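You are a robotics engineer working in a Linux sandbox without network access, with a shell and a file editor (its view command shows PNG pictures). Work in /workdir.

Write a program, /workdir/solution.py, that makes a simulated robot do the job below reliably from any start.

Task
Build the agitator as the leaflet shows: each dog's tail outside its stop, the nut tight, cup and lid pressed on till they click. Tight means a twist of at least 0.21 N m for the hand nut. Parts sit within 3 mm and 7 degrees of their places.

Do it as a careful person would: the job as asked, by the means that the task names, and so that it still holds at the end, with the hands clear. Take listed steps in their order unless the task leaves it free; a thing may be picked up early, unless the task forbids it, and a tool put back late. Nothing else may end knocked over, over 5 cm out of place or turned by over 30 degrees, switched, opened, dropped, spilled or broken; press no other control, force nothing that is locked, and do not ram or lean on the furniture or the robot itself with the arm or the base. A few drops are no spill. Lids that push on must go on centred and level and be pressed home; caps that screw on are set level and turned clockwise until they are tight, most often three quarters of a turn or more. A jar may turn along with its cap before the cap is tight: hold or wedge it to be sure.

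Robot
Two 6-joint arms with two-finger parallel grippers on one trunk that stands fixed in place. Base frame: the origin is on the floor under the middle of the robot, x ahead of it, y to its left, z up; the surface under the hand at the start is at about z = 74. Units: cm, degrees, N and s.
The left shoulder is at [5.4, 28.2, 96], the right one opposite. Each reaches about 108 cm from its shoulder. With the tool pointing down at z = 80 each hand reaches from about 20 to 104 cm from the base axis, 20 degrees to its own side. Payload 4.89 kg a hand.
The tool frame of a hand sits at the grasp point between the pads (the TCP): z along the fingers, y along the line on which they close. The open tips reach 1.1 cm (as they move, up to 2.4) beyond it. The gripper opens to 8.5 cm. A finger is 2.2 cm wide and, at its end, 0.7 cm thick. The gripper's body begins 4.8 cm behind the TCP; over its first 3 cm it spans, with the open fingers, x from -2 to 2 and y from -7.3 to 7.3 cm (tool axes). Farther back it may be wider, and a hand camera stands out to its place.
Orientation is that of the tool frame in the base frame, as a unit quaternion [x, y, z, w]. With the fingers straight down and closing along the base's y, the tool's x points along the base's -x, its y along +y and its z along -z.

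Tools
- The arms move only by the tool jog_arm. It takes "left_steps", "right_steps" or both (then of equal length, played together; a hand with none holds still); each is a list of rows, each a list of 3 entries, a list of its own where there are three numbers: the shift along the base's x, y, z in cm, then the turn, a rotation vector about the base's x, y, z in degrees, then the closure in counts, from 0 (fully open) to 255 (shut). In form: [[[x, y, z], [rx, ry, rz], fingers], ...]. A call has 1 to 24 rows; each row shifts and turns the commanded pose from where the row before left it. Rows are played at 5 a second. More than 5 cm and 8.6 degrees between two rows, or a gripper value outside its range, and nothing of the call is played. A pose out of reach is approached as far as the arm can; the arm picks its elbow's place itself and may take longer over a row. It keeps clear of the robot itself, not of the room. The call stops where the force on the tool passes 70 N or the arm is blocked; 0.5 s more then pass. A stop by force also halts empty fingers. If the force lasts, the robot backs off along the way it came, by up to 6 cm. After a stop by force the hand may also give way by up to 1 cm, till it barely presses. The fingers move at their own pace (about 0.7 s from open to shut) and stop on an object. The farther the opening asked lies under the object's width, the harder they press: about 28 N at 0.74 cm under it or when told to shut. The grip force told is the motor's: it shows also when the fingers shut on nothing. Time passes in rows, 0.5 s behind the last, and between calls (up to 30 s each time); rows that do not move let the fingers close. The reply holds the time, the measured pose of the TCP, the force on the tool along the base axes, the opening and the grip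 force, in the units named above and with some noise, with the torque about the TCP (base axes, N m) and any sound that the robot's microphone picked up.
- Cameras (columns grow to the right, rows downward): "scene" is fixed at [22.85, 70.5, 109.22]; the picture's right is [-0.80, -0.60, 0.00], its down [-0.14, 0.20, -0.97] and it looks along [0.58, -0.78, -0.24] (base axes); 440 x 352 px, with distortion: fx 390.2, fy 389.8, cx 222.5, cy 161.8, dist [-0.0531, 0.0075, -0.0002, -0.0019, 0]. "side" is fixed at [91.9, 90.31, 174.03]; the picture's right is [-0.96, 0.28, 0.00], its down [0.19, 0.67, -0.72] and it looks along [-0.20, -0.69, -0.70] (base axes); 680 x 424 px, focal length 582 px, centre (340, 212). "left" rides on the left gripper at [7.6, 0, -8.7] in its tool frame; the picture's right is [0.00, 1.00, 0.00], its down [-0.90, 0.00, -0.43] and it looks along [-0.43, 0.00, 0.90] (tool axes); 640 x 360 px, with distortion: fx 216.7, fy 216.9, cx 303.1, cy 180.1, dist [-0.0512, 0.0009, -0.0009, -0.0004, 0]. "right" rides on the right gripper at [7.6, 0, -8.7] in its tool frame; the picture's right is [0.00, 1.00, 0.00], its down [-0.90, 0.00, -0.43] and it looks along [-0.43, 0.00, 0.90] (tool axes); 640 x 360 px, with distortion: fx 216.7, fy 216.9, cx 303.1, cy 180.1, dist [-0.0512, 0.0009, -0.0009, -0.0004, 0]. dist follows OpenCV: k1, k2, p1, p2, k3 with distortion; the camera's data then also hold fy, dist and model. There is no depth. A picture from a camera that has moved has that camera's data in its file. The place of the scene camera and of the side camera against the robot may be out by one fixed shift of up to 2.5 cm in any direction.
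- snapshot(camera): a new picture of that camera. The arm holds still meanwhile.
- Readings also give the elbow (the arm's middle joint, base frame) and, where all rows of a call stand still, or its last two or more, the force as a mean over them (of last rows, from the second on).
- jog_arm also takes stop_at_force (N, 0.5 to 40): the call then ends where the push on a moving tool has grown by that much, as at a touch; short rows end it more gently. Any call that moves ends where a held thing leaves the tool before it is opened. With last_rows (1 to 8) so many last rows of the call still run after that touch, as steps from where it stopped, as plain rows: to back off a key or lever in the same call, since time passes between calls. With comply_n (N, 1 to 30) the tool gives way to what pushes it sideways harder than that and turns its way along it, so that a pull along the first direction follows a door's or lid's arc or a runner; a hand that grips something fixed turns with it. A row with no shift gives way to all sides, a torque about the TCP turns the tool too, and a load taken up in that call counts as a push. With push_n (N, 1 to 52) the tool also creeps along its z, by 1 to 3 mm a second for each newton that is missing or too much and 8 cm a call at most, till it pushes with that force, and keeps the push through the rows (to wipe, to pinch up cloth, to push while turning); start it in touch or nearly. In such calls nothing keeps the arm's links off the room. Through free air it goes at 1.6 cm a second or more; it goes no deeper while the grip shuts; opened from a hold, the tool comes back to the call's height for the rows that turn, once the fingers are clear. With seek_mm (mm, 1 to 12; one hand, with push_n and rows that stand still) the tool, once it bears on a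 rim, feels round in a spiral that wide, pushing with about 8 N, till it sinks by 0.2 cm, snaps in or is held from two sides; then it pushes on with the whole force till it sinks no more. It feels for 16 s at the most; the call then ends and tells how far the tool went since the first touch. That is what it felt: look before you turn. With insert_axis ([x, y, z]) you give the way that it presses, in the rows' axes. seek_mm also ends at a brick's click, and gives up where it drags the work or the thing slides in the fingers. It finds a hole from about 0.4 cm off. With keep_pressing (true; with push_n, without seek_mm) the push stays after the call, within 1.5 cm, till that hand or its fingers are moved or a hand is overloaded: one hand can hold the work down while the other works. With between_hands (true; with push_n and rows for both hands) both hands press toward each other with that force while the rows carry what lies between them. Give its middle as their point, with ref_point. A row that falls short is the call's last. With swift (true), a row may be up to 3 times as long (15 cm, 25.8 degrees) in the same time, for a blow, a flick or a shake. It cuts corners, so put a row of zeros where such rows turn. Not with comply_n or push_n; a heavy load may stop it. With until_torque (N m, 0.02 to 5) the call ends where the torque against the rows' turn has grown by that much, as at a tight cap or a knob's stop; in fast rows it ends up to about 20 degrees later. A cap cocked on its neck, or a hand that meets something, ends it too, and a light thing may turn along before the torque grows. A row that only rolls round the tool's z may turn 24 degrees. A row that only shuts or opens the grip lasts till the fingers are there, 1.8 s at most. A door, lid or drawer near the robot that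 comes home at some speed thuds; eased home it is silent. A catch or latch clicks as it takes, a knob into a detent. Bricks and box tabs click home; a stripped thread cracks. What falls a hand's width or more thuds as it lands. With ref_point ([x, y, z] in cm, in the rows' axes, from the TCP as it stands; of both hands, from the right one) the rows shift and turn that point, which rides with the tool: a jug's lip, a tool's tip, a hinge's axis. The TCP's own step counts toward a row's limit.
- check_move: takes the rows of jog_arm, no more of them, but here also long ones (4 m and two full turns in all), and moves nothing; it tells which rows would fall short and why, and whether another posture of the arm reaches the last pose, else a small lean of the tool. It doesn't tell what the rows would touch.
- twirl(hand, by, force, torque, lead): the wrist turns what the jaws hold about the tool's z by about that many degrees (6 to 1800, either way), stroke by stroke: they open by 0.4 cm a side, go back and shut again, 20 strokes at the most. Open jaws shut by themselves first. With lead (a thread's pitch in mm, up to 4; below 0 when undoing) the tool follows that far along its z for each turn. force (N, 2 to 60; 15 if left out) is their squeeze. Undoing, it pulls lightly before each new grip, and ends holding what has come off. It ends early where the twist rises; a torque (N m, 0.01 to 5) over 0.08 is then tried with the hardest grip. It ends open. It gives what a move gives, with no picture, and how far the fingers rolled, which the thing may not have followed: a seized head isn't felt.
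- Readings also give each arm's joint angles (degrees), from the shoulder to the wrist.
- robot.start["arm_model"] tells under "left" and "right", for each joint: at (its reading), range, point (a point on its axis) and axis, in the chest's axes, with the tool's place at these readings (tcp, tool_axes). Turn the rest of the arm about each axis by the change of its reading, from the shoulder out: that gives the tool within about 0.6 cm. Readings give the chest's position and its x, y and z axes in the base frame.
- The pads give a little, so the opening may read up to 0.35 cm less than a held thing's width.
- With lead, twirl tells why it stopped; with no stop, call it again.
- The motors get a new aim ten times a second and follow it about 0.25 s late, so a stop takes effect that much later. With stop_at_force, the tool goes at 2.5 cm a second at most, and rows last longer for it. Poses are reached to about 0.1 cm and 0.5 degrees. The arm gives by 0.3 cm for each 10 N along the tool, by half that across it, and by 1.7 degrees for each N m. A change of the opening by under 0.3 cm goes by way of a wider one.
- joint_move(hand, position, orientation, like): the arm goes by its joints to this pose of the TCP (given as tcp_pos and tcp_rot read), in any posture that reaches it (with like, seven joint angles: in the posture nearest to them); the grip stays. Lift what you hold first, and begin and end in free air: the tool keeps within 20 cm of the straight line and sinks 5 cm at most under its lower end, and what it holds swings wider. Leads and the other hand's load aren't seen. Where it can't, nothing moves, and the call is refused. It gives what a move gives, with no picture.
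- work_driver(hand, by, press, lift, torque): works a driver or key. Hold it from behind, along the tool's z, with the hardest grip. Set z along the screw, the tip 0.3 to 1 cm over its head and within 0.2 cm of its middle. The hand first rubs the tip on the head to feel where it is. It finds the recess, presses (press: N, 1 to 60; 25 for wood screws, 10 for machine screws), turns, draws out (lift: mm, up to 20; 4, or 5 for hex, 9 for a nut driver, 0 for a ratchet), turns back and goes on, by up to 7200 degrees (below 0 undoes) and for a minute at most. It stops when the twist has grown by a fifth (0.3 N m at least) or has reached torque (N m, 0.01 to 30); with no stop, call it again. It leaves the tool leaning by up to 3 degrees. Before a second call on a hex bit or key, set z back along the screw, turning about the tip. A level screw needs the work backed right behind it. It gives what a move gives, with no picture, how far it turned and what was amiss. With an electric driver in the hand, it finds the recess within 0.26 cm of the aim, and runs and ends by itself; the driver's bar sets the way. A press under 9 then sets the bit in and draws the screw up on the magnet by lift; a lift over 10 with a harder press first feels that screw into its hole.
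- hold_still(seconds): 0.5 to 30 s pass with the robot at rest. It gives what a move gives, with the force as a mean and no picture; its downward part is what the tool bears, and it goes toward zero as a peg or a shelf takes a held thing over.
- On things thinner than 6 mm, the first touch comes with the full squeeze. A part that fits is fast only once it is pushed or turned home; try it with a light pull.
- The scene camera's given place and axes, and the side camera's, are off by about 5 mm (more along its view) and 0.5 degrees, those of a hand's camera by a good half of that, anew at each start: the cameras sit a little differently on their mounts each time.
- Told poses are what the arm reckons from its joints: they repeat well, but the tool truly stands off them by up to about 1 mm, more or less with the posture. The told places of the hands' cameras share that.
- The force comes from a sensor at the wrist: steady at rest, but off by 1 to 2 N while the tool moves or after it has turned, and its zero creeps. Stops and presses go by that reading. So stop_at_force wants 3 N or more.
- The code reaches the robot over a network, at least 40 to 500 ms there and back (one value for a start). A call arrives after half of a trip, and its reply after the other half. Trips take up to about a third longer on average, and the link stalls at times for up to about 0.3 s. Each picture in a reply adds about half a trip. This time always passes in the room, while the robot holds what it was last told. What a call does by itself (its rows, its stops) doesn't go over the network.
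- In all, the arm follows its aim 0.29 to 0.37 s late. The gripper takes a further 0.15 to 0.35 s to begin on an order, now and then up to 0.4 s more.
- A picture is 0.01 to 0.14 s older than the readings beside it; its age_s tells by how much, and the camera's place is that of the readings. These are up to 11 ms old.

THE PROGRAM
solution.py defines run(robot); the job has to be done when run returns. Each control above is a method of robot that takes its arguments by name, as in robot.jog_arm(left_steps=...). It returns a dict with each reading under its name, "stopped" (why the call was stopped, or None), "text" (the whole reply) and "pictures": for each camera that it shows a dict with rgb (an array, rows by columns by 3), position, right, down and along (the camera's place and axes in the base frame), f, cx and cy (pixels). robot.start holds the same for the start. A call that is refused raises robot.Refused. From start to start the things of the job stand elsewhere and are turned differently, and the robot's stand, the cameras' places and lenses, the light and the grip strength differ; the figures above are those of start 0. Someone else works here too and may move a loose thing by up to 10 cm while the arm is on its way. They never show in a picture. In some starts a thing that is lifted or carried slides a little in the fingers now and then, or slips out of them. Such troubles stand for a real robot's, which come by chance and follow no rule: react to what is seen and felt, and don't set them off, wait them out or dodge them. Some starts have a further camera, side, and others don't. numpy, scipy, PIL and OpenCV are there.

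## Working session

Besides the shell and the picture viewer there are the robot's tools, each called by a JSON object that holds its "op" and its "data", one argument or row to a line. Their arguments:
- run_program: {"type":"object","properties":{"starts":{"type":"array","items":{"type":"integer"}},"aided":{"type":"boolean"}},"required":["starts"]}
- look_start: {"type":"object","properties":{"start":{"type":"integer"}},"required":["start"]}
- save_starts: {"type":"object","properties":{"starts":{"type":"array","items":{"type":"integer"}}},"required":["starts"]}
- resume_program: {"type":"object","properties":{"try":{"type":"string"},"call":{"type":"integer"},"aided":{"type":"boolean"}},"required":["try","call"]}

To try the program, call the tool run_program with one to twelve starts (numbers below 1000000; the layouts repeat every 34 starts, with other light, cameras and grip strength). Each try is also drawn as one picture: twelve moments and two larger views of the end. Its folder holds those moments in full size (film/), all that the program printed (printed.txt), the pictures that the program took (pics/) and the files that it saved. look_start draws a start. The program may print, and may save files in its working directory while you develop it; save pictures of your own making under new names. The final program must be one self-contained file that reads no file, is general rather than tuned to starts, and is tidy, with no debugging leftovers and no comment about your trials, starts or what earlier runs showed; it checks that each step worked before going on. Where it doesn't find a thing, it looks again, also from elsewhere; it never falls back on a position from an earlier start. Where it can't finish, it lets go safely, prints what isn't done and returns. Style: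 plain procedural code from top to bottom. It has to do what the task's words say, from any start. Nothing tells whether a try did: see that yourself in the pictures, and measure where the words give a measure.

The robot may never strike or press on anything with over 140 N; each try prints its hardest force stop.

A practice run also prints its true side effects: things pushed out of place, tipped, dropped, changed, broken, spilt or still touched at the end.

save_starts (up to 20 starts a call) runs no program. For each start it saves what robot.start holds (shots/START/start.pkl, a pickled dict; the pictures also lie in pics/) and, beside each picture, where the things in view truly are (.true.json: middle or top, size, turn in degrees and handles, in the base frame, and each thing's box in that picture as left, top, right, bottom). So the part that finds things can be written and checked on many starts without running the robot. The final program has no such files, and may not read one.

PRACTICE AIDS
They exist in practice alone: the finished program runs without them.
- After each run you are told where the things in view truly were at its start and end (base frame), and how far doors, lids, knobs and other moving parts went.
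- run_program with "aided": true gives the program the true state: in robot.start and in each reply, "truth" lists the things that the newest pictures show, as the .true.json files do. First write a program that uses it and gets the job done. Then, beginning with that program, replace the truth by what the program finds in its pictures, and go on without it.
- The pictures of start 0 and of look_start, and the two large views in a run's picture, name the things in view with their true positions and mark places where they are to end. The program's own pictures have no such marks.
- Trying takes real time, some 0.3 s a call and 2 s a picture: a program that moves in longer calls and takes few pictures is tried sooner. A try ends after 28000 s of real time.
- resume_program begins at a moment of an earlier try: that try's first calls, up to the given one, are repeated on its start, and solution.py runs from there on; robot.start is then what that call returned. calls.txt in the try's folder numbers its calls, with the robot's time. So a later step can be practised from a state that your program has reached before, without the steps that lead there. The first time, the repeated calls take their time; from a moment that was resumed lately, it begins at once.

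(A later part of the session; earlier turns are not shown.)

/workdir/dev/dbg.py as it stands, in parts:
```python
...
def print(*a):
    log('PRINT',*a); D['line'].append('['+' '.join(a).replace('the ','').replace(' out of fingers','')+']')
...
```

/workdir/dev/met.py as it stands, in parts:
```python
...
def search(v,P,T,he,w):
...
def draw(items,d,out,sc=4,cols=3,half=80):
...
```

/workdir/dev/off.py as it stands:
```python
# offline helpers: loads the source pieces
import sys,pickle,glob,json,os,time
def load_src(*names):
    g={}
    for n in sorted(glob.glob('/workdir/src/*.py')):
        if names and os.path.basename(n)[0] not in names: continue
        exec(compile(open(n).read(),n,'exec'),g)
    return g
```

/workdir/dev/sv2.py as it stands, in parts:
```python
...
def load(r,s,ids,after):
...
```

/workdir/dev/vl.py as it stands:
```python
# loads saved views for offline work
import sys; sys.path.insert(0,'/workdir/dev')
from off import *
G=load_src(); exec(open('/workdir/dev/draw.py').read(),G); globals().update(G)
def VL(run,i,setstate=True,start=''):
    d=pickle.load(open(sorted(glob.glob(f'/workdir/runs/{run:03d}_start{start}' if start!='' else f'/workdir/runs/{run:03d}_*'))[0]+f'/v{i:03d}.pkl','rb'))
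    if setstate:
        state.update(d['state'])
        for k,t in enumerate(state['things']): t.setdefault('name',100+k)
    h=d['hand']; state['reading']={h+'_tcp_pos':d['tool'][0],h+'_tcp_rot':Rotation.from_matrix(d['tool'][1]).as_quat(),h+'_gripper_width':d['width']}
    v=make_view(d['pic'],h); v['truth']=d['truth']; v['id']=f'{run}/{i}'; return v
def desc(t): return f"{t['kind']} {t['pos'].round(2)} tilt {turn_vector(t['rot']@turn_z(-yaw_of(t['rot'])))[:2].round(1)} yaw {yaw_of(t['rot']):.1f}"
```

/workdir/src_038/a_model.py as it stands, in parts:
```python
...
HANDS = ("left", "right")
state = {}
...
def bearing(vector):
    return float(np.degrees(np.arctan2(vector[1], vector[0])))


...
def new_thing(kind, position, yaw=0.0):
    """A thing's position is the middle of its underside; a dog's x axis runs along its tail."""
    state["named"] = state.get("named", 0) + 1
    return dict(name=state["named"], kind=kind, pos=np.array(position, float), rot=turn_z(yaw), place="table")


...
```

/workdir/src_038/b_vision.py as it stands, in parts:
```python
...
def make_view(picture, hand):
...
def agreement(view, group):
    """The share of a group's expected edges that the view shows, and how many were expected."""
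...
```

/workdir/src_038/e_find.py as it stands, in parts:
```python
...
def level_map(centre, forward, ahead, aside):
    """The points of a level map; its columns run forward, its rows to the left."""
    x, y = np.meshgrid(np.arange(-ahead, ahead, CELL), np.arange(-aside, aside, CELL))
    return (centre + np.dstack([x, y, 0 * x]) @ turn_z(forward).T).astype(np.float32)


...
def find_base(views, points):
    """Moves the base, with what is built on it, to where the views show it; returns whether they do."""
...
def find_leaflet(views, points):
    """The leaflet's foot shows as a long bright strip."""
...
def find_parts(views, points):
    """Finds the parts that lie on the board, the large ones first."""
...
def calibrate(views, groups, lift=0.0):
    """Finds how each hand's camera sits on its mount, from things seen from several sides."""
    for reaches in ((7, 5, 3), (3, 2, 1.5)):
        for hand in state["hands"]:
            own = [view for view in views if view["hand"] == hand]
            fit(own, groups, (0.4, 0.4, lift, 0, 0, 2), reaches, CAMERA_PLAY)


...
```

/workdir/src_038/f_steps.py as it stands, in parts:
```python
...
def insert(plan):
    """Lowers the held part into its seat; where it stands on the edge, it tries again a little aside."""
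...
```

```bash
cd /workdir && cat src/c_arm.py
```

```text
# ---------------------------------------------------------------- the arms

def read_arm(start, hand):
    """The lengths of an arm, from the robot's own model."""
    model, chest = start["arm_model"][hand], np.array(start["chest axes"])
    points = start["chest position"] + np.array(model["point"] + [model["tcp"]]) @ chest
    axes = np.array(model["axis"]) @ chest
    knuckle = (points[6] - points[5]) @ axes[5]
    wrist = points[5] + knuckle * axes[5]
    span = sum(np.linalg.norm(np.cross(points[b] - points[a], axes[1])) for a, b in ((1, 3), (3, 4)))
    return dict(root=points[0], span=span, offset=(wrist - points[0]) @ axes[1], knuckle=abs(knuckle),
                tool=np.linalg.norm(points[7] - wrist))


def posture(hand, position, rotation):
    """For a tool pose: the reach to spare (cm), the wrist's roll (degrees) and the wrist's joints."""
    arm = state["arms"][hand]
    wrist = position - arm["tool"] * rotation[:, 2]
    distance = max(flat_distance(wrist, arm["root"]), 20.0)
    side = turn_z(bearing(wrist - arm["root"]) - np.degrees(np.arcsin(arm["offset"] / distance)))[:, 1]
    out = np.cross(rotation[:, 2], side)
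    out /= np.linalg.norm(out)
    knuckle = wrist - arm["knuckle"] * out
    bend = knuckle - arm["offset"] * side
    roll = bearing([-out @ rotation[:, 0], -out @ rotation[:, 1]])
    return arm["span"] - np.linalg.norm(bend - arm["root"]), roll, np.array([wrist, knuckle, bend])


def spare_reach(hand, position, rotation):
    spare, roll, _ = posture(hand, position, rotation)
    return spare if abs(roll) < 160 else -1.0


def outward(hand, position):
    return bearing(position - state["arms"][hand]["root"])


def within_reach(hand, position, rotation):
    """A position on the way, drawn in towards the shoulder as far as the arm needs it."""
    for _ in range(5):
        missing = max(0.0, 0.6 - posture(hand, position, rotation)[0])
        position = position - missing * turn_z(outward(hand, position))[:, 0]
    return position


def unwrapped(hand, position, heading):
    """A heading as the wrist reaches it: within half a turn of straight out."""
    return outward(hand, position) + wrap(heading - outward(hand, position))


def other_hand(hand):
    return HANDS[hand == "left"]


def tool_pose(hand):
    reading = state["reading"]
    return np.array(reading[hand + "_tcp_pos"], float), Rotation.from_quat(reading[hand + "_tcp_rot"]).as_matrix()


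def opening(hand):
    return state["reading"][hand + "_gripper_width"]


def order(name, **arguments):
    """Gives the robot an order and keeps its readings; a held part rides with the tool."""
    try:
        reply = getattr(state["robot"], name)(**arguments)
    except state["robot"].Refused as refusal:
        raise Trouble(f"the robot refused: {refusal}")
    state["heard"] += str(reply.get("heard", ""))
    if "left_tcp_pos" in reply:
        state["reading"] = reply
    if state["held"]:
        hand, part, offset, rotation = state["held"]
        position, axes = tool_pose(hand)
        part["pos"], part["rot"] = position + axes @ offset, axes @ rotation
        if opening(hand) < 0.4 * part["width"]:
            state["held"] = None
            raise Trouble(f"the {part['kind']} slipped out of the fingers")
    return reply


def note_held(hand, part):
    position, axes = tool_pose(hand)
    state["held"] = (hand, part, (part["pos"] - position) @ axes, axes.T @ part["rot"])
    part["place"] = "hand"


def look(hand):
    return make_view(order("snapshot", camera=hand)["pictures"][hand], hand)


def play(hand, steps, **options):
    """Plays steps (shift, turn); returns why they were stopped, or None."""
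    rows = [[np.round(shift, 4).tolist(), np.round(spin, 4).tolist(), state["closure"][hand]] for shift, spin in steps]
    for first in range(0, len(rows), 24):
        reply = order("jog_arm", **{hand + "_steps": rows[first:first + 24]}, **options)
        if "out of reach" in reply["text"]:
            raise Trouble("the arm fell short")
        if reply["stopped"]:
            return reply["stopped"]
    return None


def between(hand, start, end, stride):
    """Poses along a straight line, turning the way that the wrist's range allows."""
    first, last = (unwrapped(hand, position, yaw_of(rotation @ FLIP)) for position, rotation in (start, end))
    tilt = turn_z(-first) @ start[1] @ FLIP
    tipping = turn_vector(tilt.T @ turn_z(-last) @ end[1] @ FLIP)
    count = int(max(np.linalg.norm(end[0] - start[0]) / stride, (abs(last - first) + np.linalg.norm(tipping)) / 8.2))
    return [(start[0] + share * (end[0] - start[0]),
             turn_z(first + share * (last - first)) @ tilt @ turn(share * tipping) @ FLIP)
            for share in np.linspace(0, 1, count + 2)]


def move(hand, poses, stride=4.0):
    """Goes through the poses in straight lines."""
    path = [tool_pose(hand)]
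    for start, end in zip(path + poses, poses):
        for position, rotation in between(hand, start, end, stride)[1:]:
            path.append((within_reach(hand, position, rotation), rotation))
    path[-1] = poses[-1]
    stopped = play(hand, [(p1 - p0, turn_vector(r1 @ r0.T)) for (p0, r0), (p1, r1) in zip(path, path[1:])])
    if stopped:
        raise Trouble(stopped)


def shift(hand, vector, stride=4.0, **options):
    count = int(np.linalg.norm(vector) / stride) + 1
    return play(hand, [(np.array(vector) / count, np.zeros(3))] * count, **options)


def settle(hand, position, rotation, tolerance=0.04, tries=4):
    """Moves until the readings agree with the pose; the arm itself stops a little off."""
    for attempt in range(tries):
        now, axes = tool_pose(hand)
        if flat_distance(now, position) < tolerance and abs(now[2] - position[2]) < 0.15 \
                and np.linalg.norm(turn_vector(rotation @ axes.T)) < 0.8:
            return
        gain = 0.7 if attempt else 1.0
        move(hand, [(now + gain * (position - now), turn(gain * turn_vector(rotation @ axes.T)) @ axes)], 2.0)


def ask_opening(hand, width):
    """The fingers go to this width with the next move."""
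    state["closure"][hand] = int(np.clip(round((8.52 - width) / 0.0335), 0, 255))


def set_opening(hand, width):
    ask_opening(hand, width)
    play(hand, [(np.zeros(3), np.zeros(3))] * 2)


def free_height():
    """Nothing on the board stands as high as this."""
    return state["board"] + (31.0 if any(thing["kind"] == "cup" for thing in assembly()) else 25.5)


def travel(hand, position, rotation):
    """Takes an empty hand up, across and down to a pose, after the other hand has made room."""
    if state["busy"] == other_hand(hand):
        park(other_hand(hand))
    state["busy"] = hand
    now, axes = tool_pose(hand)
    height = free_height() + 3
    poses = [(np.array([*now[:2], height]), axes)] if now[2] < height - 0.5 else []
    if position[2] < height - 0.5:
        poses.append((np.array([*position[:2], height]), rotation))
    move(hand, poses + [(position, rotation)])


def wall_gap(hand, position, rotation):
    """How far inside the end of the bench the wrist's joints stay."""
    spot, normal = state["wall"]
    return float(((posture(hand, position, rotation)[2] - spot) @ normal).min())


def park_pose(hand):
    """A pose drawn back and aside from the base, as far as the wall allows."""
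    for swing in range(45, -1, -3):
        aside = outward(hand, state["middle"]) + (swing if hand == "left" else -swing)
        position = state["arms"][hand]["root"] + 46 * turn_z(aside)[:, 0]
        position[2] = state["board"] + 36
        if wall_gap(hand, position, tool_rotation(aside, 0)) > 8:
            break
    return position, tool_rotation(aside, 0)


def park(hand):
    state["busy"] = hand
    travel(hand, *state["parks"][hand])
    state["busy"] = None


def note_wall(spot, yaw):
    state["wall"] = (np.array(spot, float), turn_z(yaw)[:, 1])
    state["parks"] = {hand: park_pose(hand) for hand in HANDS}
    state["parked"] = {}
    for hand, pose in state["parks"].items():
        joints = posture(hand, *pose)[2]
        state["parked"][other_hand(hand)] = np.vstack([joints, (joints[0] + state["arms"][hand]["root"]) / 2])[:, :2]


def has_room(hand, position, rotation):
    """Whether the wrist keeps clear of the wall and of the other, parked arm."""
    joints = np.vstack([posture(hand, position, rotation)[2], position])[:, None, :2]
    return wall_gap(hand, position, rotation) > 3 and np.linalg.norm(joints - state["parked"][hand], axis=2).min() > 16


# ---------------------------------------------------------------- room for the gripper

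def gripper_balls(width):
    """Balls (x, y, z, radius) in the tool's frame that stand for the gripper and its camera."""
    key = round(width, 1)
    if key not in state["balls"]:
        balls = [(7.6, y, -8.9, 2.0) for y in (-0.6, 0.6)] + [(5.0, 0, -10.0, 1.8), (0, 0, -11, 4.2), (0, 0, -16, 4.5)]
        balls += [(-4.0, y, z, 1.5) for y in (-1, 1) for z in (-7.3, -9.7)]
        balls += [(x, y, -5.7, 0.9) for x in (-2, -1, 0, 1, 2) for y in (-2, -1, 0, 1, 2)]
        for corners, half in gripper_pieces(key):
            outline = np.unique(polyline(np.vstack([corners, corners[:1]]), 0.7)[0], axis=0)
            balls += [(x, y, z, 0) for y, z in outline for x in np.linspace(-half, half, int(half * 2) + 3)]
        state["balls"][key] = np.array(balls)
    return state["balls"][key]


def placed_balls(hand, position, rotation, width):
    """The balls of the gripper and of the wrist at a pose, in the base frame."""
    balls = gripper_balls(width)
    wrist = np.insert(posture(hand, position, rotation)[2], 3, 6.5, axis=1)
    return np.vstack([np.column_stack([position + balls[:, :3] @ rotation.T, balls[:, 3]]), wrist])


def clearance(balls, things):
    """The least gap between the things and balls that have come down from above."""
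    centres, radii = balls[:, :3], balls[:, 3]
    large = centres[radii >= 2]
    least = (centres[:, 2] - radii)[radii > 0].min() - state["board"] - 0.5
    for thing in things:
        if np.hypot(*(large - thing["pos"])[:, :2].T).min() > (45 if thing["kind"] in ("base", "leaflet") else 22):
            continue
        x, y, z = ((centres - thing["pos"]) @ thing["rot"]).T
        if thing["kind"] == "leaflet":
            slope = (abs(x - 9.65) - 9.65) * 0.94 + z * 0.342
            least = min(least, (np.maximum.reduce([slope, abs(y) - 21, z - 26.5]) - radii).min())
        if thing["kind"] == "base":
            along, across = (abs(x) + abs(y)) * 0.707, abs(abs(x) - abs(y)) * 0.707
            least = min(least, (np.maximum.reduce([across - 0.6, along - 11, 0.6 * along + 0.8 * z - 9]) - radii).min())
        for cx, cy, inner, outer, _, top in SHAPES[thing["kind"]]["solids"] + SHAPES[thing["kind"]].get("bulk", []):
            radial = np.hypot(x - cx, y - cy)
            beside = np.maximum(radial - outer, inner - radial) if inner else radial - outer
            least = min(least, (np.maximum(beside, z - top) - radii).min())
    return least
```

```bash
cd /workdir && cat src/d_plan.py
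```

```text
# ---------------------------------------------------------------- choosing a grasp

# heading: the tool's against the part's own, None for any; ahead, aside: the part's place from the grip
# low: the height of the pads' lowest corner on the part; gap: how much wider than its width the fingers open
# effort: how much less it is liked; slack: how far the width may be off; room: the room wanted round the gripper
LEANS = (0, 5, 10, 15, 20, 25, 30, 35, 40, -10, -20, -30, -40)
Way = namedtuple("Way", "heading width low gap ahead aside effort leans slack room",
                 defaults=(1.6, 0, 0, 0, LEANS, 0.3, 1.2))
DOG_WAYS = ([Way(180 * k + off, 1.2, 1.1, 1.2, effort=0.3 * abs(off)) for k in (0, 1) for off in (0, -12, 12)]
            + [Way(90 * side, 2.38, 1.1, 1.2, aside=side * 0.59, effort=15) for side in (1, -1)])
CUP_WAYS = [Way(None, 0.62, 6.2, 1.82, aside=side * 4.53) for side in (1, -1)]
WAYS = {
    "ring": [Way(None, 5.76, 0.12)],
    "auger": [Way(None, 0.5, 8.65, aside=side * 4.15) for side in (1, -1)],
    "upturned auger": [Way(None, 5.76, 8.6, leans=(40, 50, 60, -40, -50, -60))],
    "cam": [Way(90 * k, 2.1, 0.9, 0.6) for k in range(4)],
    "dog": DOG_WAYS,
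    "upturned dog": DOG_WAYS,
    "lying dog": [Way(180 * k, 1.8, low, 1.0, 0.3 * (2 * k - 1), effort=effort)
                  for k in (0, 1) for low, effort in ((0.4, 0), (0.8, 15))],
    "disc": [Way(None, 2.56, 1.12)],
    "nut": [Way(None, 2.76, 0.15)],
    "upturned nut": [Way(None, 2.76, 0.1, ahead=lean / 80, leans=[lean]) for lean in (40, -40)],
    "cup": CUP_WAYS,
    "upturned cup": CUP_WAYS,
    "lid": [Way(None, 2.6, 1.05)],
}
RIGHTING_WAYS = dict(auger=WAYS["auger"], nut=WAYS["upturned nut"], cup=CUP_WAYS)
TIPPING_WAYS = [Way(90 * side, 2.37, -0.03, 1.2, -0.2, side * 0.58) for side in (1, -1)]
TIP_FROM, TIP_TO = -50, 40
# heights over the board of each part's underside: where it first meets its seat, where it is let go, where it ends
ENTRY = dict(ring=19.1, auger=19.1, cam=20.25, dog=20.65, disc=23.8, nut=23.8, cup=20.15, lid=28.0)
RELEASE = dict(ring=12.7, auger=10.45, cam=19.05, dog=19.45, disc=20.45, nut=23.3, cup=19.6, lid=27.5)
SEAT = dict(RELEASE, ring=9.6, nut=22.65, cup=19.55, lid=27.4)
LET_GO = 0.55


def standing(kind=None, but=None):
    return [thing for thing in state["things"]
            if thing["place"] != "hand" and thing["name"] != (but and but["name"])
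            and kind in (None, own_kind(thing["kind"]))]


def loose(kind):
    return [part for part in standing(kind) if part["place"] == "table"]


def the(kind):
    return next(t for t in state["things"] if t["kind"] == kind)


def assembly():
    return [the("base")] + [t for t in state["things"] if t["place"] == "built" and t["kind"] != "base"]


def grasp_pose(way, lean, spot, heading, tilt=np.eye(3)):
    """The tool's pose for holding a part that stands at a spot."""
    rotation, across = tool_rotation(heading, lean), np.clip(0.03 * lean, -0.8, 0.8)
    touch = turn_z(heading) @ [-way.ahead, -way.aside, way.low + (1.1 - abs(across)) * np.sin(np.radians(abs(lean)))]
    return spot + tilt @ (touch - rotation @ [across, 0, fingertip(way.width)]), tilt @ rotation


def pose_cost(hand, pose, rise, width, things, room):
    """How awkward a pose is that the hand comes down to from so much higher; None if it is impossible."""
    position, rotation = pose
    if rotation[2, 2] > -0.45:
        return None
    spare = min(spare_reach(hand, position + lift * UP, rotation) for lift in (0, rise))
    if spare < 0.8 or not has_room(hand, position, rotation):
        return None
    balls = placed_balls(hand, position, rotation, width)
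    gap = clearance(balls, things)
    if gap < 0.25 * room or balls[:, 2].min() < state["board"] - 0.2:
        return None
    roll = abs(posture(hand, position, rotation)[1])
    return 4 * max(0, 5 - spare) + 40 * max(0, 1 - gap / room) + 0.03 * roll + 0.2 * max(0, roll - 130)


def way_out(rotation, tilt):
    """The direction in which the tool draws back from a part: up, or backwards from one that lies on its side."""
    return UP if tilt[2, 2] > 0.8 else -rotation[:, 2]


def place_of(part):
    return part["pos"], [yaw_of(part["rot"])], tilt_of(part["rot"])


def best_heading(hand, way, lean, place, things, picking=False):
    """The least cost, and the heading, of holding a part at a place (spot, choice of yaws, tilt); or None."""
    spot, yaws, tilt = place
    headings = outward(hand, spot) + np.arange(-180, 180, 15) if way.heading is None else np.add(yaws, way.heading)
    gap, room = (way.gap, way.room) if picking else (LET_GO, 0.3)
    stages = [(0, way.width + gap)]
    if way.slack > 0.3:
        stages.append((0, way.width - 0.4))
    if tilt[2, 2] <= 0.8:
        stages.append((6, way.width + gap))
    options, rise = [], max(free_height() - spot[2], 1.0)
    for heading in headings:
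        position, rotation = grasp_pose(way, lean, spot, heading, tilt)
        costs = [pose_cost(hand, (position + back * way_out(rotation, tilt), rotation), rise, width, things, room)
                 for back, width in stages]
        if None not in costs:
            options.append((max(costs), heading))
    return min(options, default=None)


def plan_grasps(part, places, ways):
    """The best way to take a part to each of the places that it can be taken to."""
    plans, others = {}, standing(but=part)
    for hand, way in itertools.product(state["hands"], ways):
        for lean in way.leans:
            effort = way.effort + 0.3 * abs(lean) + 0.03 * max(0, abs(lean) - 20) ** 2
            if all(key in plans and plans[key]["cost"] < effort for key in places):
                continue
            pick = best_heading(hand, way, lean, place_of(part), others, True)
            for key, place in places.items() if pick else []:
                put = best_heading(hand, way, lean, place, others)
                if put and (key not in plans or effort + pick[0] + put[0] < plans[key]["cost"]):
                    plans[key] = dict(cost=effort + pick[0] + put[0], part=part, hand=hand, way=way, lean=lean,
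                                      pick=pick[1], put=put[1], target=key)
    return plans


def target_of(kind, pin, height):
    """Where a part belongs, at a height over the board, and the yaw that it needs (None for any)."""
    base = the("base")
    if kind == "dog":
        cam = the("cam")
        spot, yaw = cam["pos"] + cam["rot"] @ PINS[pin], yaw_of(cam["rot"]) + 90 * pin + TAIL_ANGLE
    else:
        spot, yaw = base["pos"], yaw_of(base["rot"]) if kind == "cam" else None
    return np.array([*spot[:2], base["pos"][2] + height]), yaw


def free_seats(kind):
    seats = {}
    for pin in range(4 if kind == "dog" else 1):
        spot, yaw = target_of(kind, pin, RELEASE[kind])
        if all(flat_distance(spot, thing["pos"]) > 1 for thing in assembly() if thing["kind"] == kind):
            yaws = [yaw] if kind == "dog" else yaw_of(the("base")["rot"]) + np.arange(0, 360, 90)
            seats[pin] = (spot, yaws, np.eye(3))
    return seats


def cheapest(plans):
    return min([plan for plan in plans if plan], key=lambda plan: plan["cost"], default=None)


def plan_mounting(parts):
    """Shares the free seats out among the parts and returns the easiest plan of those, or None."""
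    seats = free_seats(parts[0]["kind"])
    plans = [plan_grasps(part, seats, WAYS[part["kind"]]) for part in parts]
    shares = [[options[pin] for options, pin in zip(plans, pins) if pin in options]
              for pins in itertools.permutations(seats)]
    return cheapest(min(shares, key=lambda share: sum(plan["cost"] - 100 for plan in share)))


def plan_tipping(dogs):
    """The easiest plan to pinch one of the dogs along its length and tip it a quarter turn where it is, or None."""
    plans = []
    for dog, hand, way in itertools.product(dogs, state["hands"], TIPPING_WAYS):
        options = [best_heading(hand, way, lean, place_of(dog), standing(but=dog), True)
                   for lean in (TIP_FROM, 0, TIP_TO)]
        if all(options):
            plans.append(dict(cost=2 * sum(cost for cost, _ in options), part=dog, hand=hand, way=way, lean=TIP_FROM))
    return cheapest(plans)


def plan_righting(parts):
    """A plan to stand a lying part upright where it is, or None."""
    part = described_as(parts[0], own_kind(parts[0]["kind"]))
    return cheapest(plan_grasps(part, {0: (parts[0]["pos"], [0], np.eye(3))}, RIGHTING_WAYS[part["kind"]]).values())


def free_spots(part, radius):
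    """Spots on the board with room for a part: the best one of each strip, near rather than far."""
    spots, things = [], standing(but=part)
    for side in (-33, -22, -11, 11, 22, 33):
        options = []
        for ahead, aside in itertools.product(np.arange(radius - 15.5, 8, 1.5), range(side - 4, side + 5, 2)):
            spot = state["middle"] + turn_z(state["forward"]) @ [ahead, aside, 0]
            gap = min(flat_distance(spot, thing["pos"]) - radius_of(thing["kind"]) for thing in things) - radius
            if gap > 1.5:
                options.append((min(gap, 6) - 0.15 * ahead, *spot))
        spots += [np.array(max(options)[1:])] if options else []
    return spots


def plan_relay(part, kind, planner, ways):
    """A plan to put a part down elsewhere as a kind, turned so that the planner finds it easy to go on; or None."""
    yaws = range(0, 360, 30) if "dog" in kind or "lying" in kind else [yaw_of(part["rot"])]
    rests = [dict(part, kind=kind, pos=spot, rot=turn_z(yaw), place="table")
             for spot in free_spots(part, radius_of(kind)) for yaw in yaws]
    places = {key: place_of(described_as(rest, part["kind"])) for key, rest in enumerate(rests)}
    plans = []
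    for key, plan in plan_grasps(part, places, ways).items():
        onward = planner([rests[key]])
        if onward:
            plans.append(dict(plan, place=places[key], rest=rests[key], cost=plan["cost"] + onward["cost"]))
    return cheapest(plans)


def plan_room(parts):
    """A plan to take the loose part that stands most in the way of these parts far from them, or None."""
    def gap(other):
        distance = min(flat_distance(other["pos"], part["pos"]) for part in parts)
        return distance - radius_of(other["kind"]) - top_of(other["kind"])

    others = [other for other in standing() if other["place"] == "table" and other["kind"] in WAYS
              and own_kind(other["kind"]) != own_kind(parts[0]["kind"]) and gap(other) < 10]
    for other in sorted(others, key=gap):
        plan = plan_relay(other, other["kind"], lambda rests: dict(cost=5 * max(0, 20 - gap(rests[0]))),
                          WAYS[other["kind"]])
        if plan:
            return plan
    return None


def stray_ways(outline, variation):
    """Ways to pinch a dog of which only the outline about its middle is known; narrow and low ones are liked best."""
    ways = []
    for heading, low, ahead in np.random.default_rng(variation).uniform((0, 0.2, -1.2), (360, 1.3, 1.2), (300, 3)):
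        along, across, _ = (outline @ turn_z(heading)).T
        across = across[abs(along + ahead) < 1.3]
        width = np.ptp(across)
        effort = 30 * width + 60 * low + 25 * abs(ahead)
        ways.append(Way(heading, width, low, 0.8, ahead, width / 2 - across.max(), effort,
                        slack=max(0.4, width - 0.8), room=0.3))
    return sorted(ways, key=lambda way: way.effort)


def upright_hand(spot, swing):
    """The hand that reaches a spot with the least lean, while it swings so far each way; and that lean."""
    for lean in range(0, 41, 2):
        spare, hand = max((min(spare_reach(hand, spot, tool_rotation(outward(hand, spot) + angle, lean))
                               for angle in (-swing, swing)), hand) for hand in state["hands"])
        if spare > 1.5:
            return hand, lean
    raise Trouble("the base is out of reach")
```

```bash
cd /workdir && python - <<'E'
import cv2,numpy as np
P='runs/039_start167/pics/'
ims=[cv2.imread(P+n+'_right.png') for n in ('692','696','698','657')]
ims=[(255*np.clip(i/np.percentile(i,99.5),0,1)**.7).astype(np.uint8) for i in ims]
cv2.imwrite('/tmp/a.png',np.vstack([np.hstack(ims[:2]),np.hstack(ims[2:])]))
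P='runs/039_start163/pics/'
ims=[cv2.imread(P+n+'_right.png') for n in ('024','026','028','031','034','036')]
ims=[(255*np.clip(i/np.percentile(i,99.5),0,1)**.7).astype(np.uint8) for i in ims]
cv2.imwrite('/tmp/b.png',np.vstack([np.hstack(ims[:2]),np.hstack(ims[2:4]),np.hstack(ims[4:])]))
E
ls runs/039_start163/pics | grep png | tr '\n' ' '; cat dev/sv2.py | head -50
```

```text
000_left.png 000_right.png 000_scene.png 000_side.png 001_left.png 002_right.png 007_left.png 010_left.png 012_left.png 015_left.png 017_left.png 020_left.png 024_right.png 026_right.png 028_right.png 031_right.png 034_right.png 036_right.png 039_right.png 047_left.png 049_left.png 059_left.png 063_left.png 066_left.png 072_left.png 075_left.png 077_left.png 080_left.png 083_left.png 085_left.png 087_left.png 090_left.png 092_left.png 096_right.png 098_right.png 100_right.png 103_right.png 105_right.png 107_right.png 111_left.png 113_left.png 120_left.png 123_left.png 128_left.png 133_left.png 137_left.png 139_left.png 141_left.png 143_left.png 146_left.png 148_left.png 151_right.png 153_right.png 156_right.png 158_right.png 160_right.png 162_right.png 165_right.png 169_left.png 171_left.png 173_left.png 176_left.png 178_left.png 180_left.png 183_right.png 185_right.png 188_right.png 190_right.png 192_right.png 194_right.png 197_right.png 201_left.png 203_left.png 205_left.png 207_left.png 210_left.png 212_left.png 215_right.png 217_right.png 219_right.png 221_right.png 224_right.png 226_right.png 228_right.png 233_left.png 235_left.png 237_left.png 239_left.png 241_left.png 243_left.png 247_right.png 249_right.png 251_right.png 253_right.png 255_right.png 257_right.png 260_right.png 264_left.png 266_left.png 268_left.png 270_left.png 272_left.png 274_left.png 278_right.png 280_right.png 282_right.png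 284_right.png 286_right.png 288_right.png 291_right.png 295_left.png 297_left.png 299_left.png 301_left.png 303_left.png 305_left.png 309_right.png 311_right.png 313_right.png 315_right.png 317_right.png 319_right.png 321_right.png 326_left.png 328_left.png 330_left.png 332_left.png 334_left.png 336_left.png 339_right.png 341_right.png 343_right.png 346_right.png 348_right.png 350_right.png 352_right.png 356_left.png 358_left.png 360_left.png 363_left.png 365_left.png 367_left.png 370_right.png 372_right.png 374_right.png 376_right.png 378_right.png 380_right.png 383_right.png 387_left.png 389_left.png 391_left.png 393_left.png 395_left.png 397_left.png 400_right.png 402_right.png 404_right.png 407_right.png 409_right.png 411_right.png 413_right.png 417_left.png 419_left.png 421_left.png 423_left.png 425_left.png 428_left.png 431_right.png 433_right.png 435_right.png 437_right.png 439_right.png 441_right.png 443_right.png 448_left.png 450_left.png 452_left.png 454_left.png 456_left.png 458_left.png 461_right.png 463_right.png 465_right.png 467_right.png 469_right.png 471_right.png 474_right.png from vl import *
import re
def surveys(runs):
    for r in runs:
        for d in sorted(glob.glob(f'/workdir/runs/{r:03d}_start*')):
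            s=int(d.split('start')[1]); L=open(d+'/log.txt').read().splitlines()
            for i,l in enumerate(L):
                m=re.search(r'NOTE S(\d)@',l)
                if not m: continue
                ids=[]; after=None; found=False
                for l2 in L[i+1:]:
                    if 'NOTE S' in l2 and not found: break
                    m2=re.search(r'\] look (\d+)',l2)
                    if m2 and not found: ids.append(int(m2.group(1)))
                    elif m2: after=int(m2.group(1)); break
                    if '] FOUND' in l2: found=True
                if found and len(ids)>=12 and after: yield r,s,ids[:12],after
def load(r,s,ids,after):
    VL(r,after,start=s); err=state['camera_error']; board=state['board']; base=the('base')
    vs=[VL(r,ids[0],start=s)]; built=assembly(); state.update(camera_error=err,board=board)
    if len(built)==1: built=[base]
    state['things']=built
    vs=[VL(r,i,False,start=s) for i in ids]
    T={}
    for v in vs:
        for t in v['truth'] or []:
            if t['name'] in NAMES: T[t['name'],tuple(np.round(t['centre'],0))]=t
    return vs,list(T.values())
if __name__=='__main__':
    S=list(surveys([20,23,24])); print(len(S),[(r,s,i[0]) for r,s,i,a in S])
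```

View /tmp/a.png

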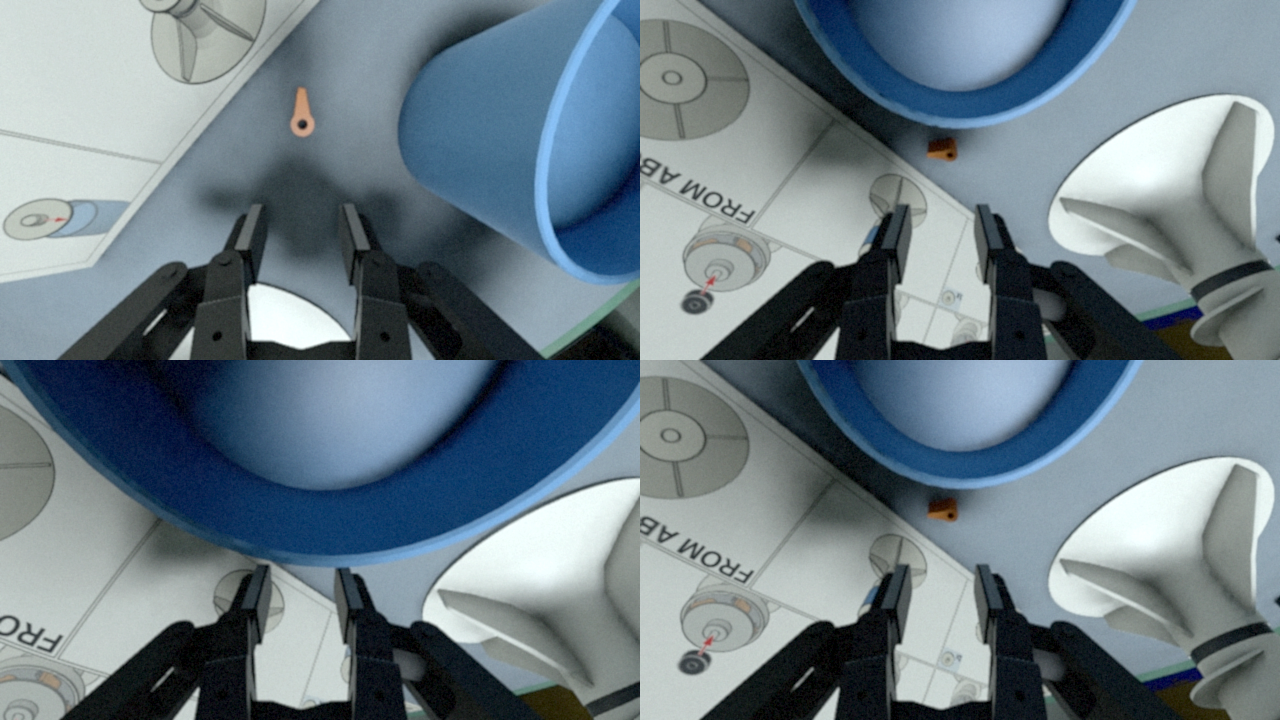

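View /tmp/b.png

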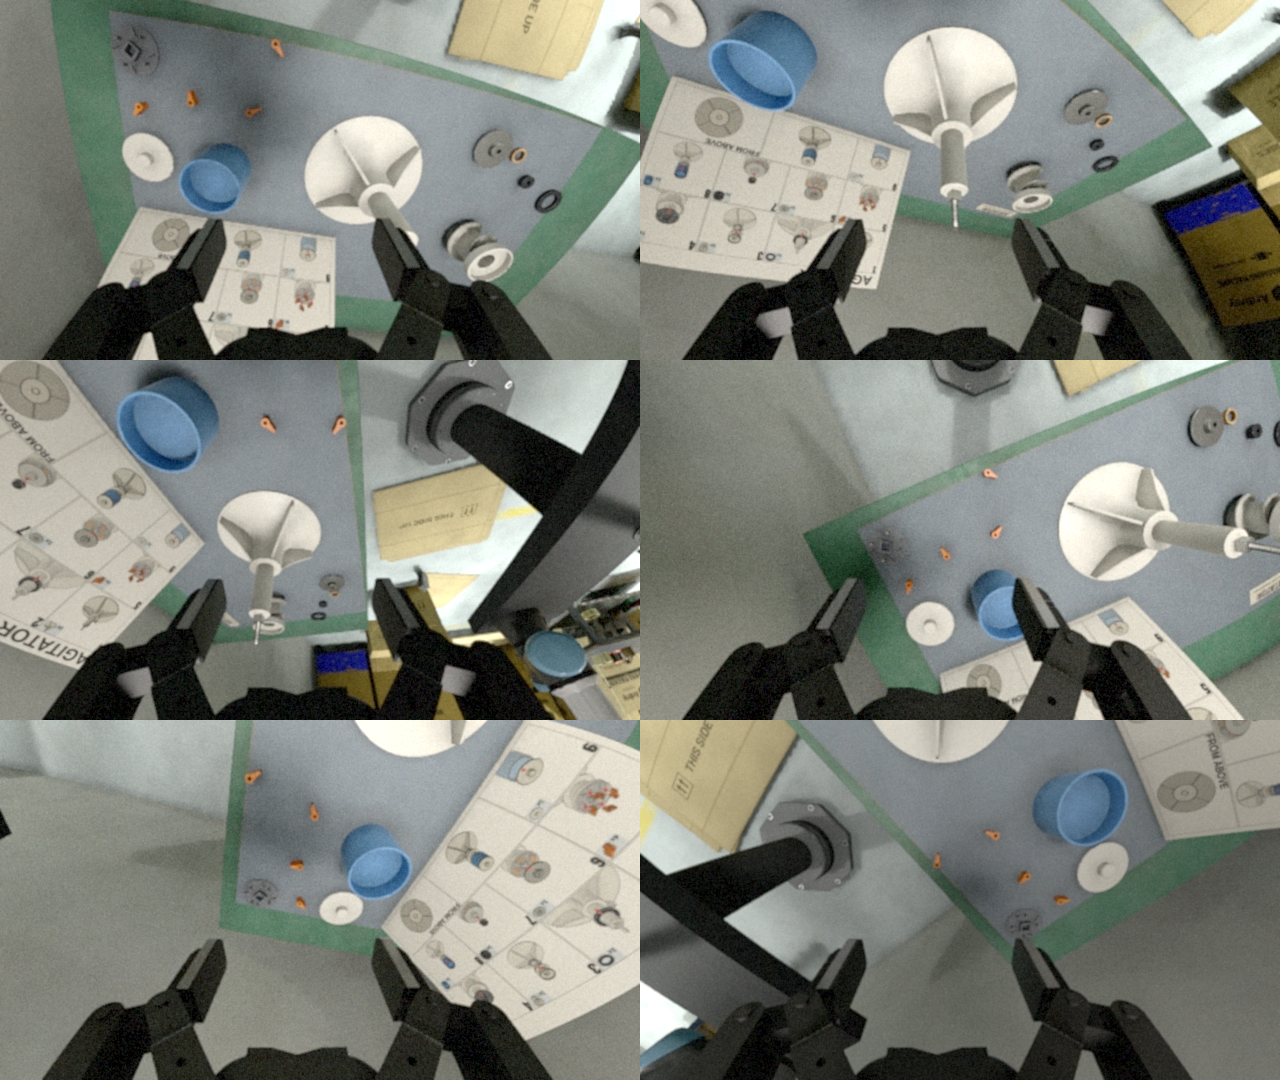

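```bash
cd /workdir && cat dev/vl.py; cat > dev/t56.py <<'E'
import sys; sys.path.insert(0,'/workdir/dev')
from off import *
import numpy as np
globals().update(load_src()); exec(open('/workdir/dev/draw.py').read())
from PIL import Image
def PV(run,name,width=8.5):
    P=f'/workdir/runs/{run}/pics/{name}'; j=json.load(open(P+'.json')); hand=name.split('_')[1]
    j['rgb']=np.array(Image.open(P+'.png').convert('RGB'))
    R=np.array([j['right'],j['down'],j['along']]).T
    M=np.array([[0,1,0],[-.90,0,-.43],[-.43,0,.90]]).T; M=M/np.linalg.norm(M,axis=0)
    T=R@M.T; u,_,v=np.linalg.svd(T); T=u@v
    p=np.array(j['position'])-T@[7.6,0,-8.7]
    state['reading']={hand+'_tcp_pos':p,hand+'_tcp_rot':Rotation.from_matrix(T).as_quat(),hand+'_gripper_width':width}
    v=make_view(j,hand); v['id']=name; return v
def names(run): return sorted(f[:-4] for f in os.listdir(f'/workdir/runs/{run}/pics') if f.endswith('png') and not f.startswith('000'))
def first_survey(run,basexy):
    state.update(held=None,busy=None,hands=list(HANDS),things=[],balls={},board=75.0,camera_error={h:np.zeros(6) for h in HANDS})
    base=new_thing('base',[*basexy,75.0],0); state['things']=[base]; state.update(middle=base['pos'].copy(),forward=bearing(base['pos']))
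    views=[PV(run,n) for n in names(run)[2:14]]
    points=level_map(state['middle'],state['forward'],35,65)
    print(find_base(views,points)); calibrate(views,[[base]]); state['things'].append(find_leaflet(views,points))
    return views,points
if __name__=='__main__':
    run='039_start163'
    views,points=first_survey(run,(78.6,-13.7))
    _id=identify
    import builtins
    g=find_parts.__globals__
    def ident(views,part,kinds,slack):
        r=_id(views,part,kinds,slack); print(' ',part['kind'],np.round(part['pos'][:2],1),round(r,2)); return r
    g['identify']=ident
    find_parts(views,points)
    print([(t['kind'],np.round(t['pos'][:2],1).tolist()) for t in state['things']], [round(v['noise'],2) for v in views])
    for v in views:
        c=new_thing('cam',[65.9,-55.1,75],-34); print(v['id'],agreement(v,[c]))
E
python dev/t56.py
```

```text
# loads saved views for offline work
import sys; sys.path.insert(0,'/workdir/dev')
from off import *
G=load_src(); exec(open('/workdir/dev/draw.py').read(),G); globals().update(G)
def VL(run,i,setstate=True,start=''):
    d=pickle.load(open(sorted(glob.glob(f'/workdir/runs/{run:03d}_start{start}' if start!='' else f'/workdir/runs/{run:03d}_*'))[0]+f'/v{i:03d}.pkl','rb'))
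    if setstate:
        state.update(d['state'])
        for k,t in enumerate(state['things']): t.setdefault('name',100+k)
    h=d['hand']; state['reading']={h+'_tcp_pos':d['tool'][0],h+'_tcp_rot':Rotation.from_matrix(d['tool'][1]).as_quat(),h+'_gripper_width':d['width']}
    v=make_view(d['pic'],h); v['truth']=d['truth']; v['id']=f'{run}/{i}'; return v
def desc(t): return f"{t['kind']} {t['pos'].round(2)} tilt {turn_vector(t['rot']@turn_z(-yaw_of(t['rot'])))[:2].round(1)} yaw {yaw_of(t['rot']):.1f}"
True
  cup [ 82.6 -39.6] 0.59
  cup [88.3 13.5] 0.38
  cup [ 80.4 -38.2] 0.12
  cup [ 80.4 -39.7] 0.12
  auger [87.6 13.1] 0.71
  auger [85.2 11.5] 0.18
  auger [52.1  0.3] 0.13
  auger [74.4 22.8] 0.07
  lid [ 83.7 -53.9] 0.69
  lid [66.7  8.3] 0.23
  lid [68.5  7.3] 0.19
  lid [ 90.3 -47.4] 0.17
  disc [67.8  8.2] 0.69
  disc [75.4 27.8] 0.24
  disc [72.2 18.4] 0.15
  disc [ 71.1 -45.5] 0.17
  cam [76.  28.3] 0.21
  cam [72.4 19.4] 0.11
  cam [ 65.9 -55. ] 0.34
  cam [74.5 28.7] 0.17
  ring [75.4 28.8] 0.6
  ring [72.1 19.5] 0.16
  ring [68.1 14.5] 0.17
  ring [108.5  28.2] 0.32
  rest [67.8 14.4] 0.71
  rest [ 71.3 -46.3] 0.26
  rest [ 74.5 -54.7] 0.2
  rest [108.6  15.8] 0.31
  nut [72.3 19.3] 0.56
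  nut [ 65.9 -55.3] 0.36
  nut [ 71.1 -44.9] 0.23
  nut [ 75.  -53.7] 0.28
  dog [ 74.3 -54.2] 0.49
  dog [ 71.8 -45.6] 0.54
  dog [ 71.4 -36.1] 0.53
  dog [ 60.9 -33.7] 0.54
[('base', [78.6, -13.8]), ('leaflet', [95.2, -36.0]), ('cup', [82.6, -39.6]), ('auger', [87.6, 13.1]), ('lid', [83.7, -53.9]), ('disc', [67.8, 8.2]), ('ring', [75.4, 28.8]), ('rest', [67.8, 14.4]), ('nut', [72.3, 19.3]), ('dog', [60.9, -33.7]), ('dog', [71.8, -45.6]), ('dog', [71.4, -36.1]), ('dog', [74.3, -54.2])] [np.float64(2.0), np.float64(2.0), np.float64(2.1), np.float64(2.23), np.float64(2.1), np.float64(2.11), np.float64(2.23), np.float64(2.33), np.float64(2.56), np.float64(2.07), np.float64(2.03), np.float64(2.12)]
007_left (0.4332262038149452, 284)
010_left (0.43187446610015784, 286)
012_left (0.3484388961528141, 284)
015_left (0.0, 0)
017_left (0.0, 0)
020_left (0.0, 0)
024_right (0.24369106110916308, 286)
026_right (0.0, 0)
028_right (0.0, 0)
031_right (0.22889627808647092, 283)
034_right (0.40821937487629245, 287)
036_right (0.3813449585152819, 196)
```

```bash
cd /workdir && python - <<'E'
import glob,re,numpy as np
rows=[]
for f in sorted(glob.glob('runs/0[23]*_start*/log.txt')):
    L=open(f).read()
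    m=re.search(r'FOUND cam table .* merit ([\d.]+)',L); a=re.findall(r'fit \d+ cam table .* agree \[([\d.]+), ([\d.]+)',L); n=re.search(r'noise ([\d.]+)',L)
    h=re.findall(r'fit \d+ cam hand .* agree \[([\d.]+)',L); s=re.findall(r'SEATED \w+ cam merit ([\d.]+)',L)
    if m and a: rows.append((float(m.group(1)),[x[0] for x in a[:2]],n.group(1),h[:2],s[:1],f[5:18]))
rows.sort(key=lambda r:r[0])
for r in rows[:14]: print(r)
print(len(rows)); print(sorted(float(x) for r in rows for x in r[1])[:12])
for kind in 'ring auger dog disc nut cup lid'.split():
    F=[];A=[];S=[]
    for f in sorted(glob.glob('runs/0[23]*_start*/log.txt')):
        L=open(f).read()
        F+=[float(x) for x in re.findall(rf'FOUND {kind} table .* merit ([\d.]+)',L)]
        A+=[float(x) for x in re.findall(rf'fit \d+ {kind} table .* agree \[([\d.]+)',L)]
        S+=[float(x) for x in re.findall(rf'SEATED True {kind} merit ([\d.]+)',L)]
    print(kind,'found',np.percentile(F,[0,2,10,50]).round(2),'pick',np.percentile(A,[0,2,5,10,50]).round(2),'seated',np.percentile(S,[0,2,10,50]).round(2))
E
```

```text
(0.42, ['0.44', '0.36'], '2.2', ['0.49', '0.34'], ['0.45'], '028_start134/')
(0.47, ['0.58', '0.52'], '1.23', ['0.51', '0.42'], ['0.43'], '030_start143/')
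(0.48, ['0.69', '0.65'], '1.11', ['0.52', '0.56'], ['0.45'], '030_start137/')
(0.5, ['0.75', '0.72'], '1.19', ['0.51', '0.56'], ['0.49'], '020_start1/lo')
(0.5, ['0.54', '0.54'], '1.17', ['0.44', '0.51'], ['0.44'], '020_start32/l')
(0.5, ['0.49', '0.53'], '1.22', ['0.45', '0.39'], ['0.37'], '024_start115/')
(0.5, ['0.74', '0.71'], '1.19', ['0.49', '0.52'], ['0.49'], '025_start1/lo')
(0.5, ['0.64', '0.59'], '1.99', ['0.54', '0.51'], ['0.46'], '028_start127/')
(0.51, ['0.44', '0.45'], '1.5', ['0.42', '0.5'], ['0.4'], '020_start5/lo')
(0.51, ['0.73', '0.7'], '1.31', ['0.49', '0.36'], ['0.54'], '024_start116/')
(0.51, ['0.62', '0.6'], '1.16', ['0.5', '0.39'], ['0.49'], '025_start3/lo')
(0.51, ['0.49', '0.52'], '1.33', ['0.44', '0.47'], ['0.34'], '028_start131/')
(0.51, ['0.59', '0.58'], '1.3', ['0.52', '0.45'], ['0.53'], '030_start141/')
(0.52, ['0.78', '0.76'], '2.26', ['0.6', '0.56'], ['0.55'], '020_start14/l')
68
[0.09, 0.16, 0.36, 0.4, 0.43, 0.43, 0.44, 0.44, 0.45, 0.46, 0.46, 0.47]
ring found [0.44 0.47 0.54 0.63] pick [0.07 0.16 0.53 0.56 0.68] seated [0.33 0.41 0.45 0.51]
auger found [0.41 0.43 0.45 0.66] pick [0.04 0.18 0.59 0.73 0.84] seated [0.62 0.65 0.72 0.77]
dog found [0.3  0.46 0.53 0.6 ] pick [0.02 0.33 0.64 0.7  0.83] seated [0.32 0.46 0.49 0.57]
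disc found [0.35 0.45 0.52 0.6 ] pick [0.47 0.52 0.58 0.59 0.7 ] seated [0.45 0.47 0.55 0.59]
nut found [0.29 0.41 0.47 0.63] pick [0.01 0.17 0.46 0.52 0.67] seated [0.3  0.31 0.38 0.44]
cup found [0.5  0.54 0.63 0.68] pick [0.08 0.37 0.51 0.56 0.75] seated [0.66 0.66 0.68 0.75]
lid found [0.63 0.66 0.7  0.73] pick [0.62 0.66 0.69 0.72 0.78] seated [0.48 0.49 0.51 0.58]
```

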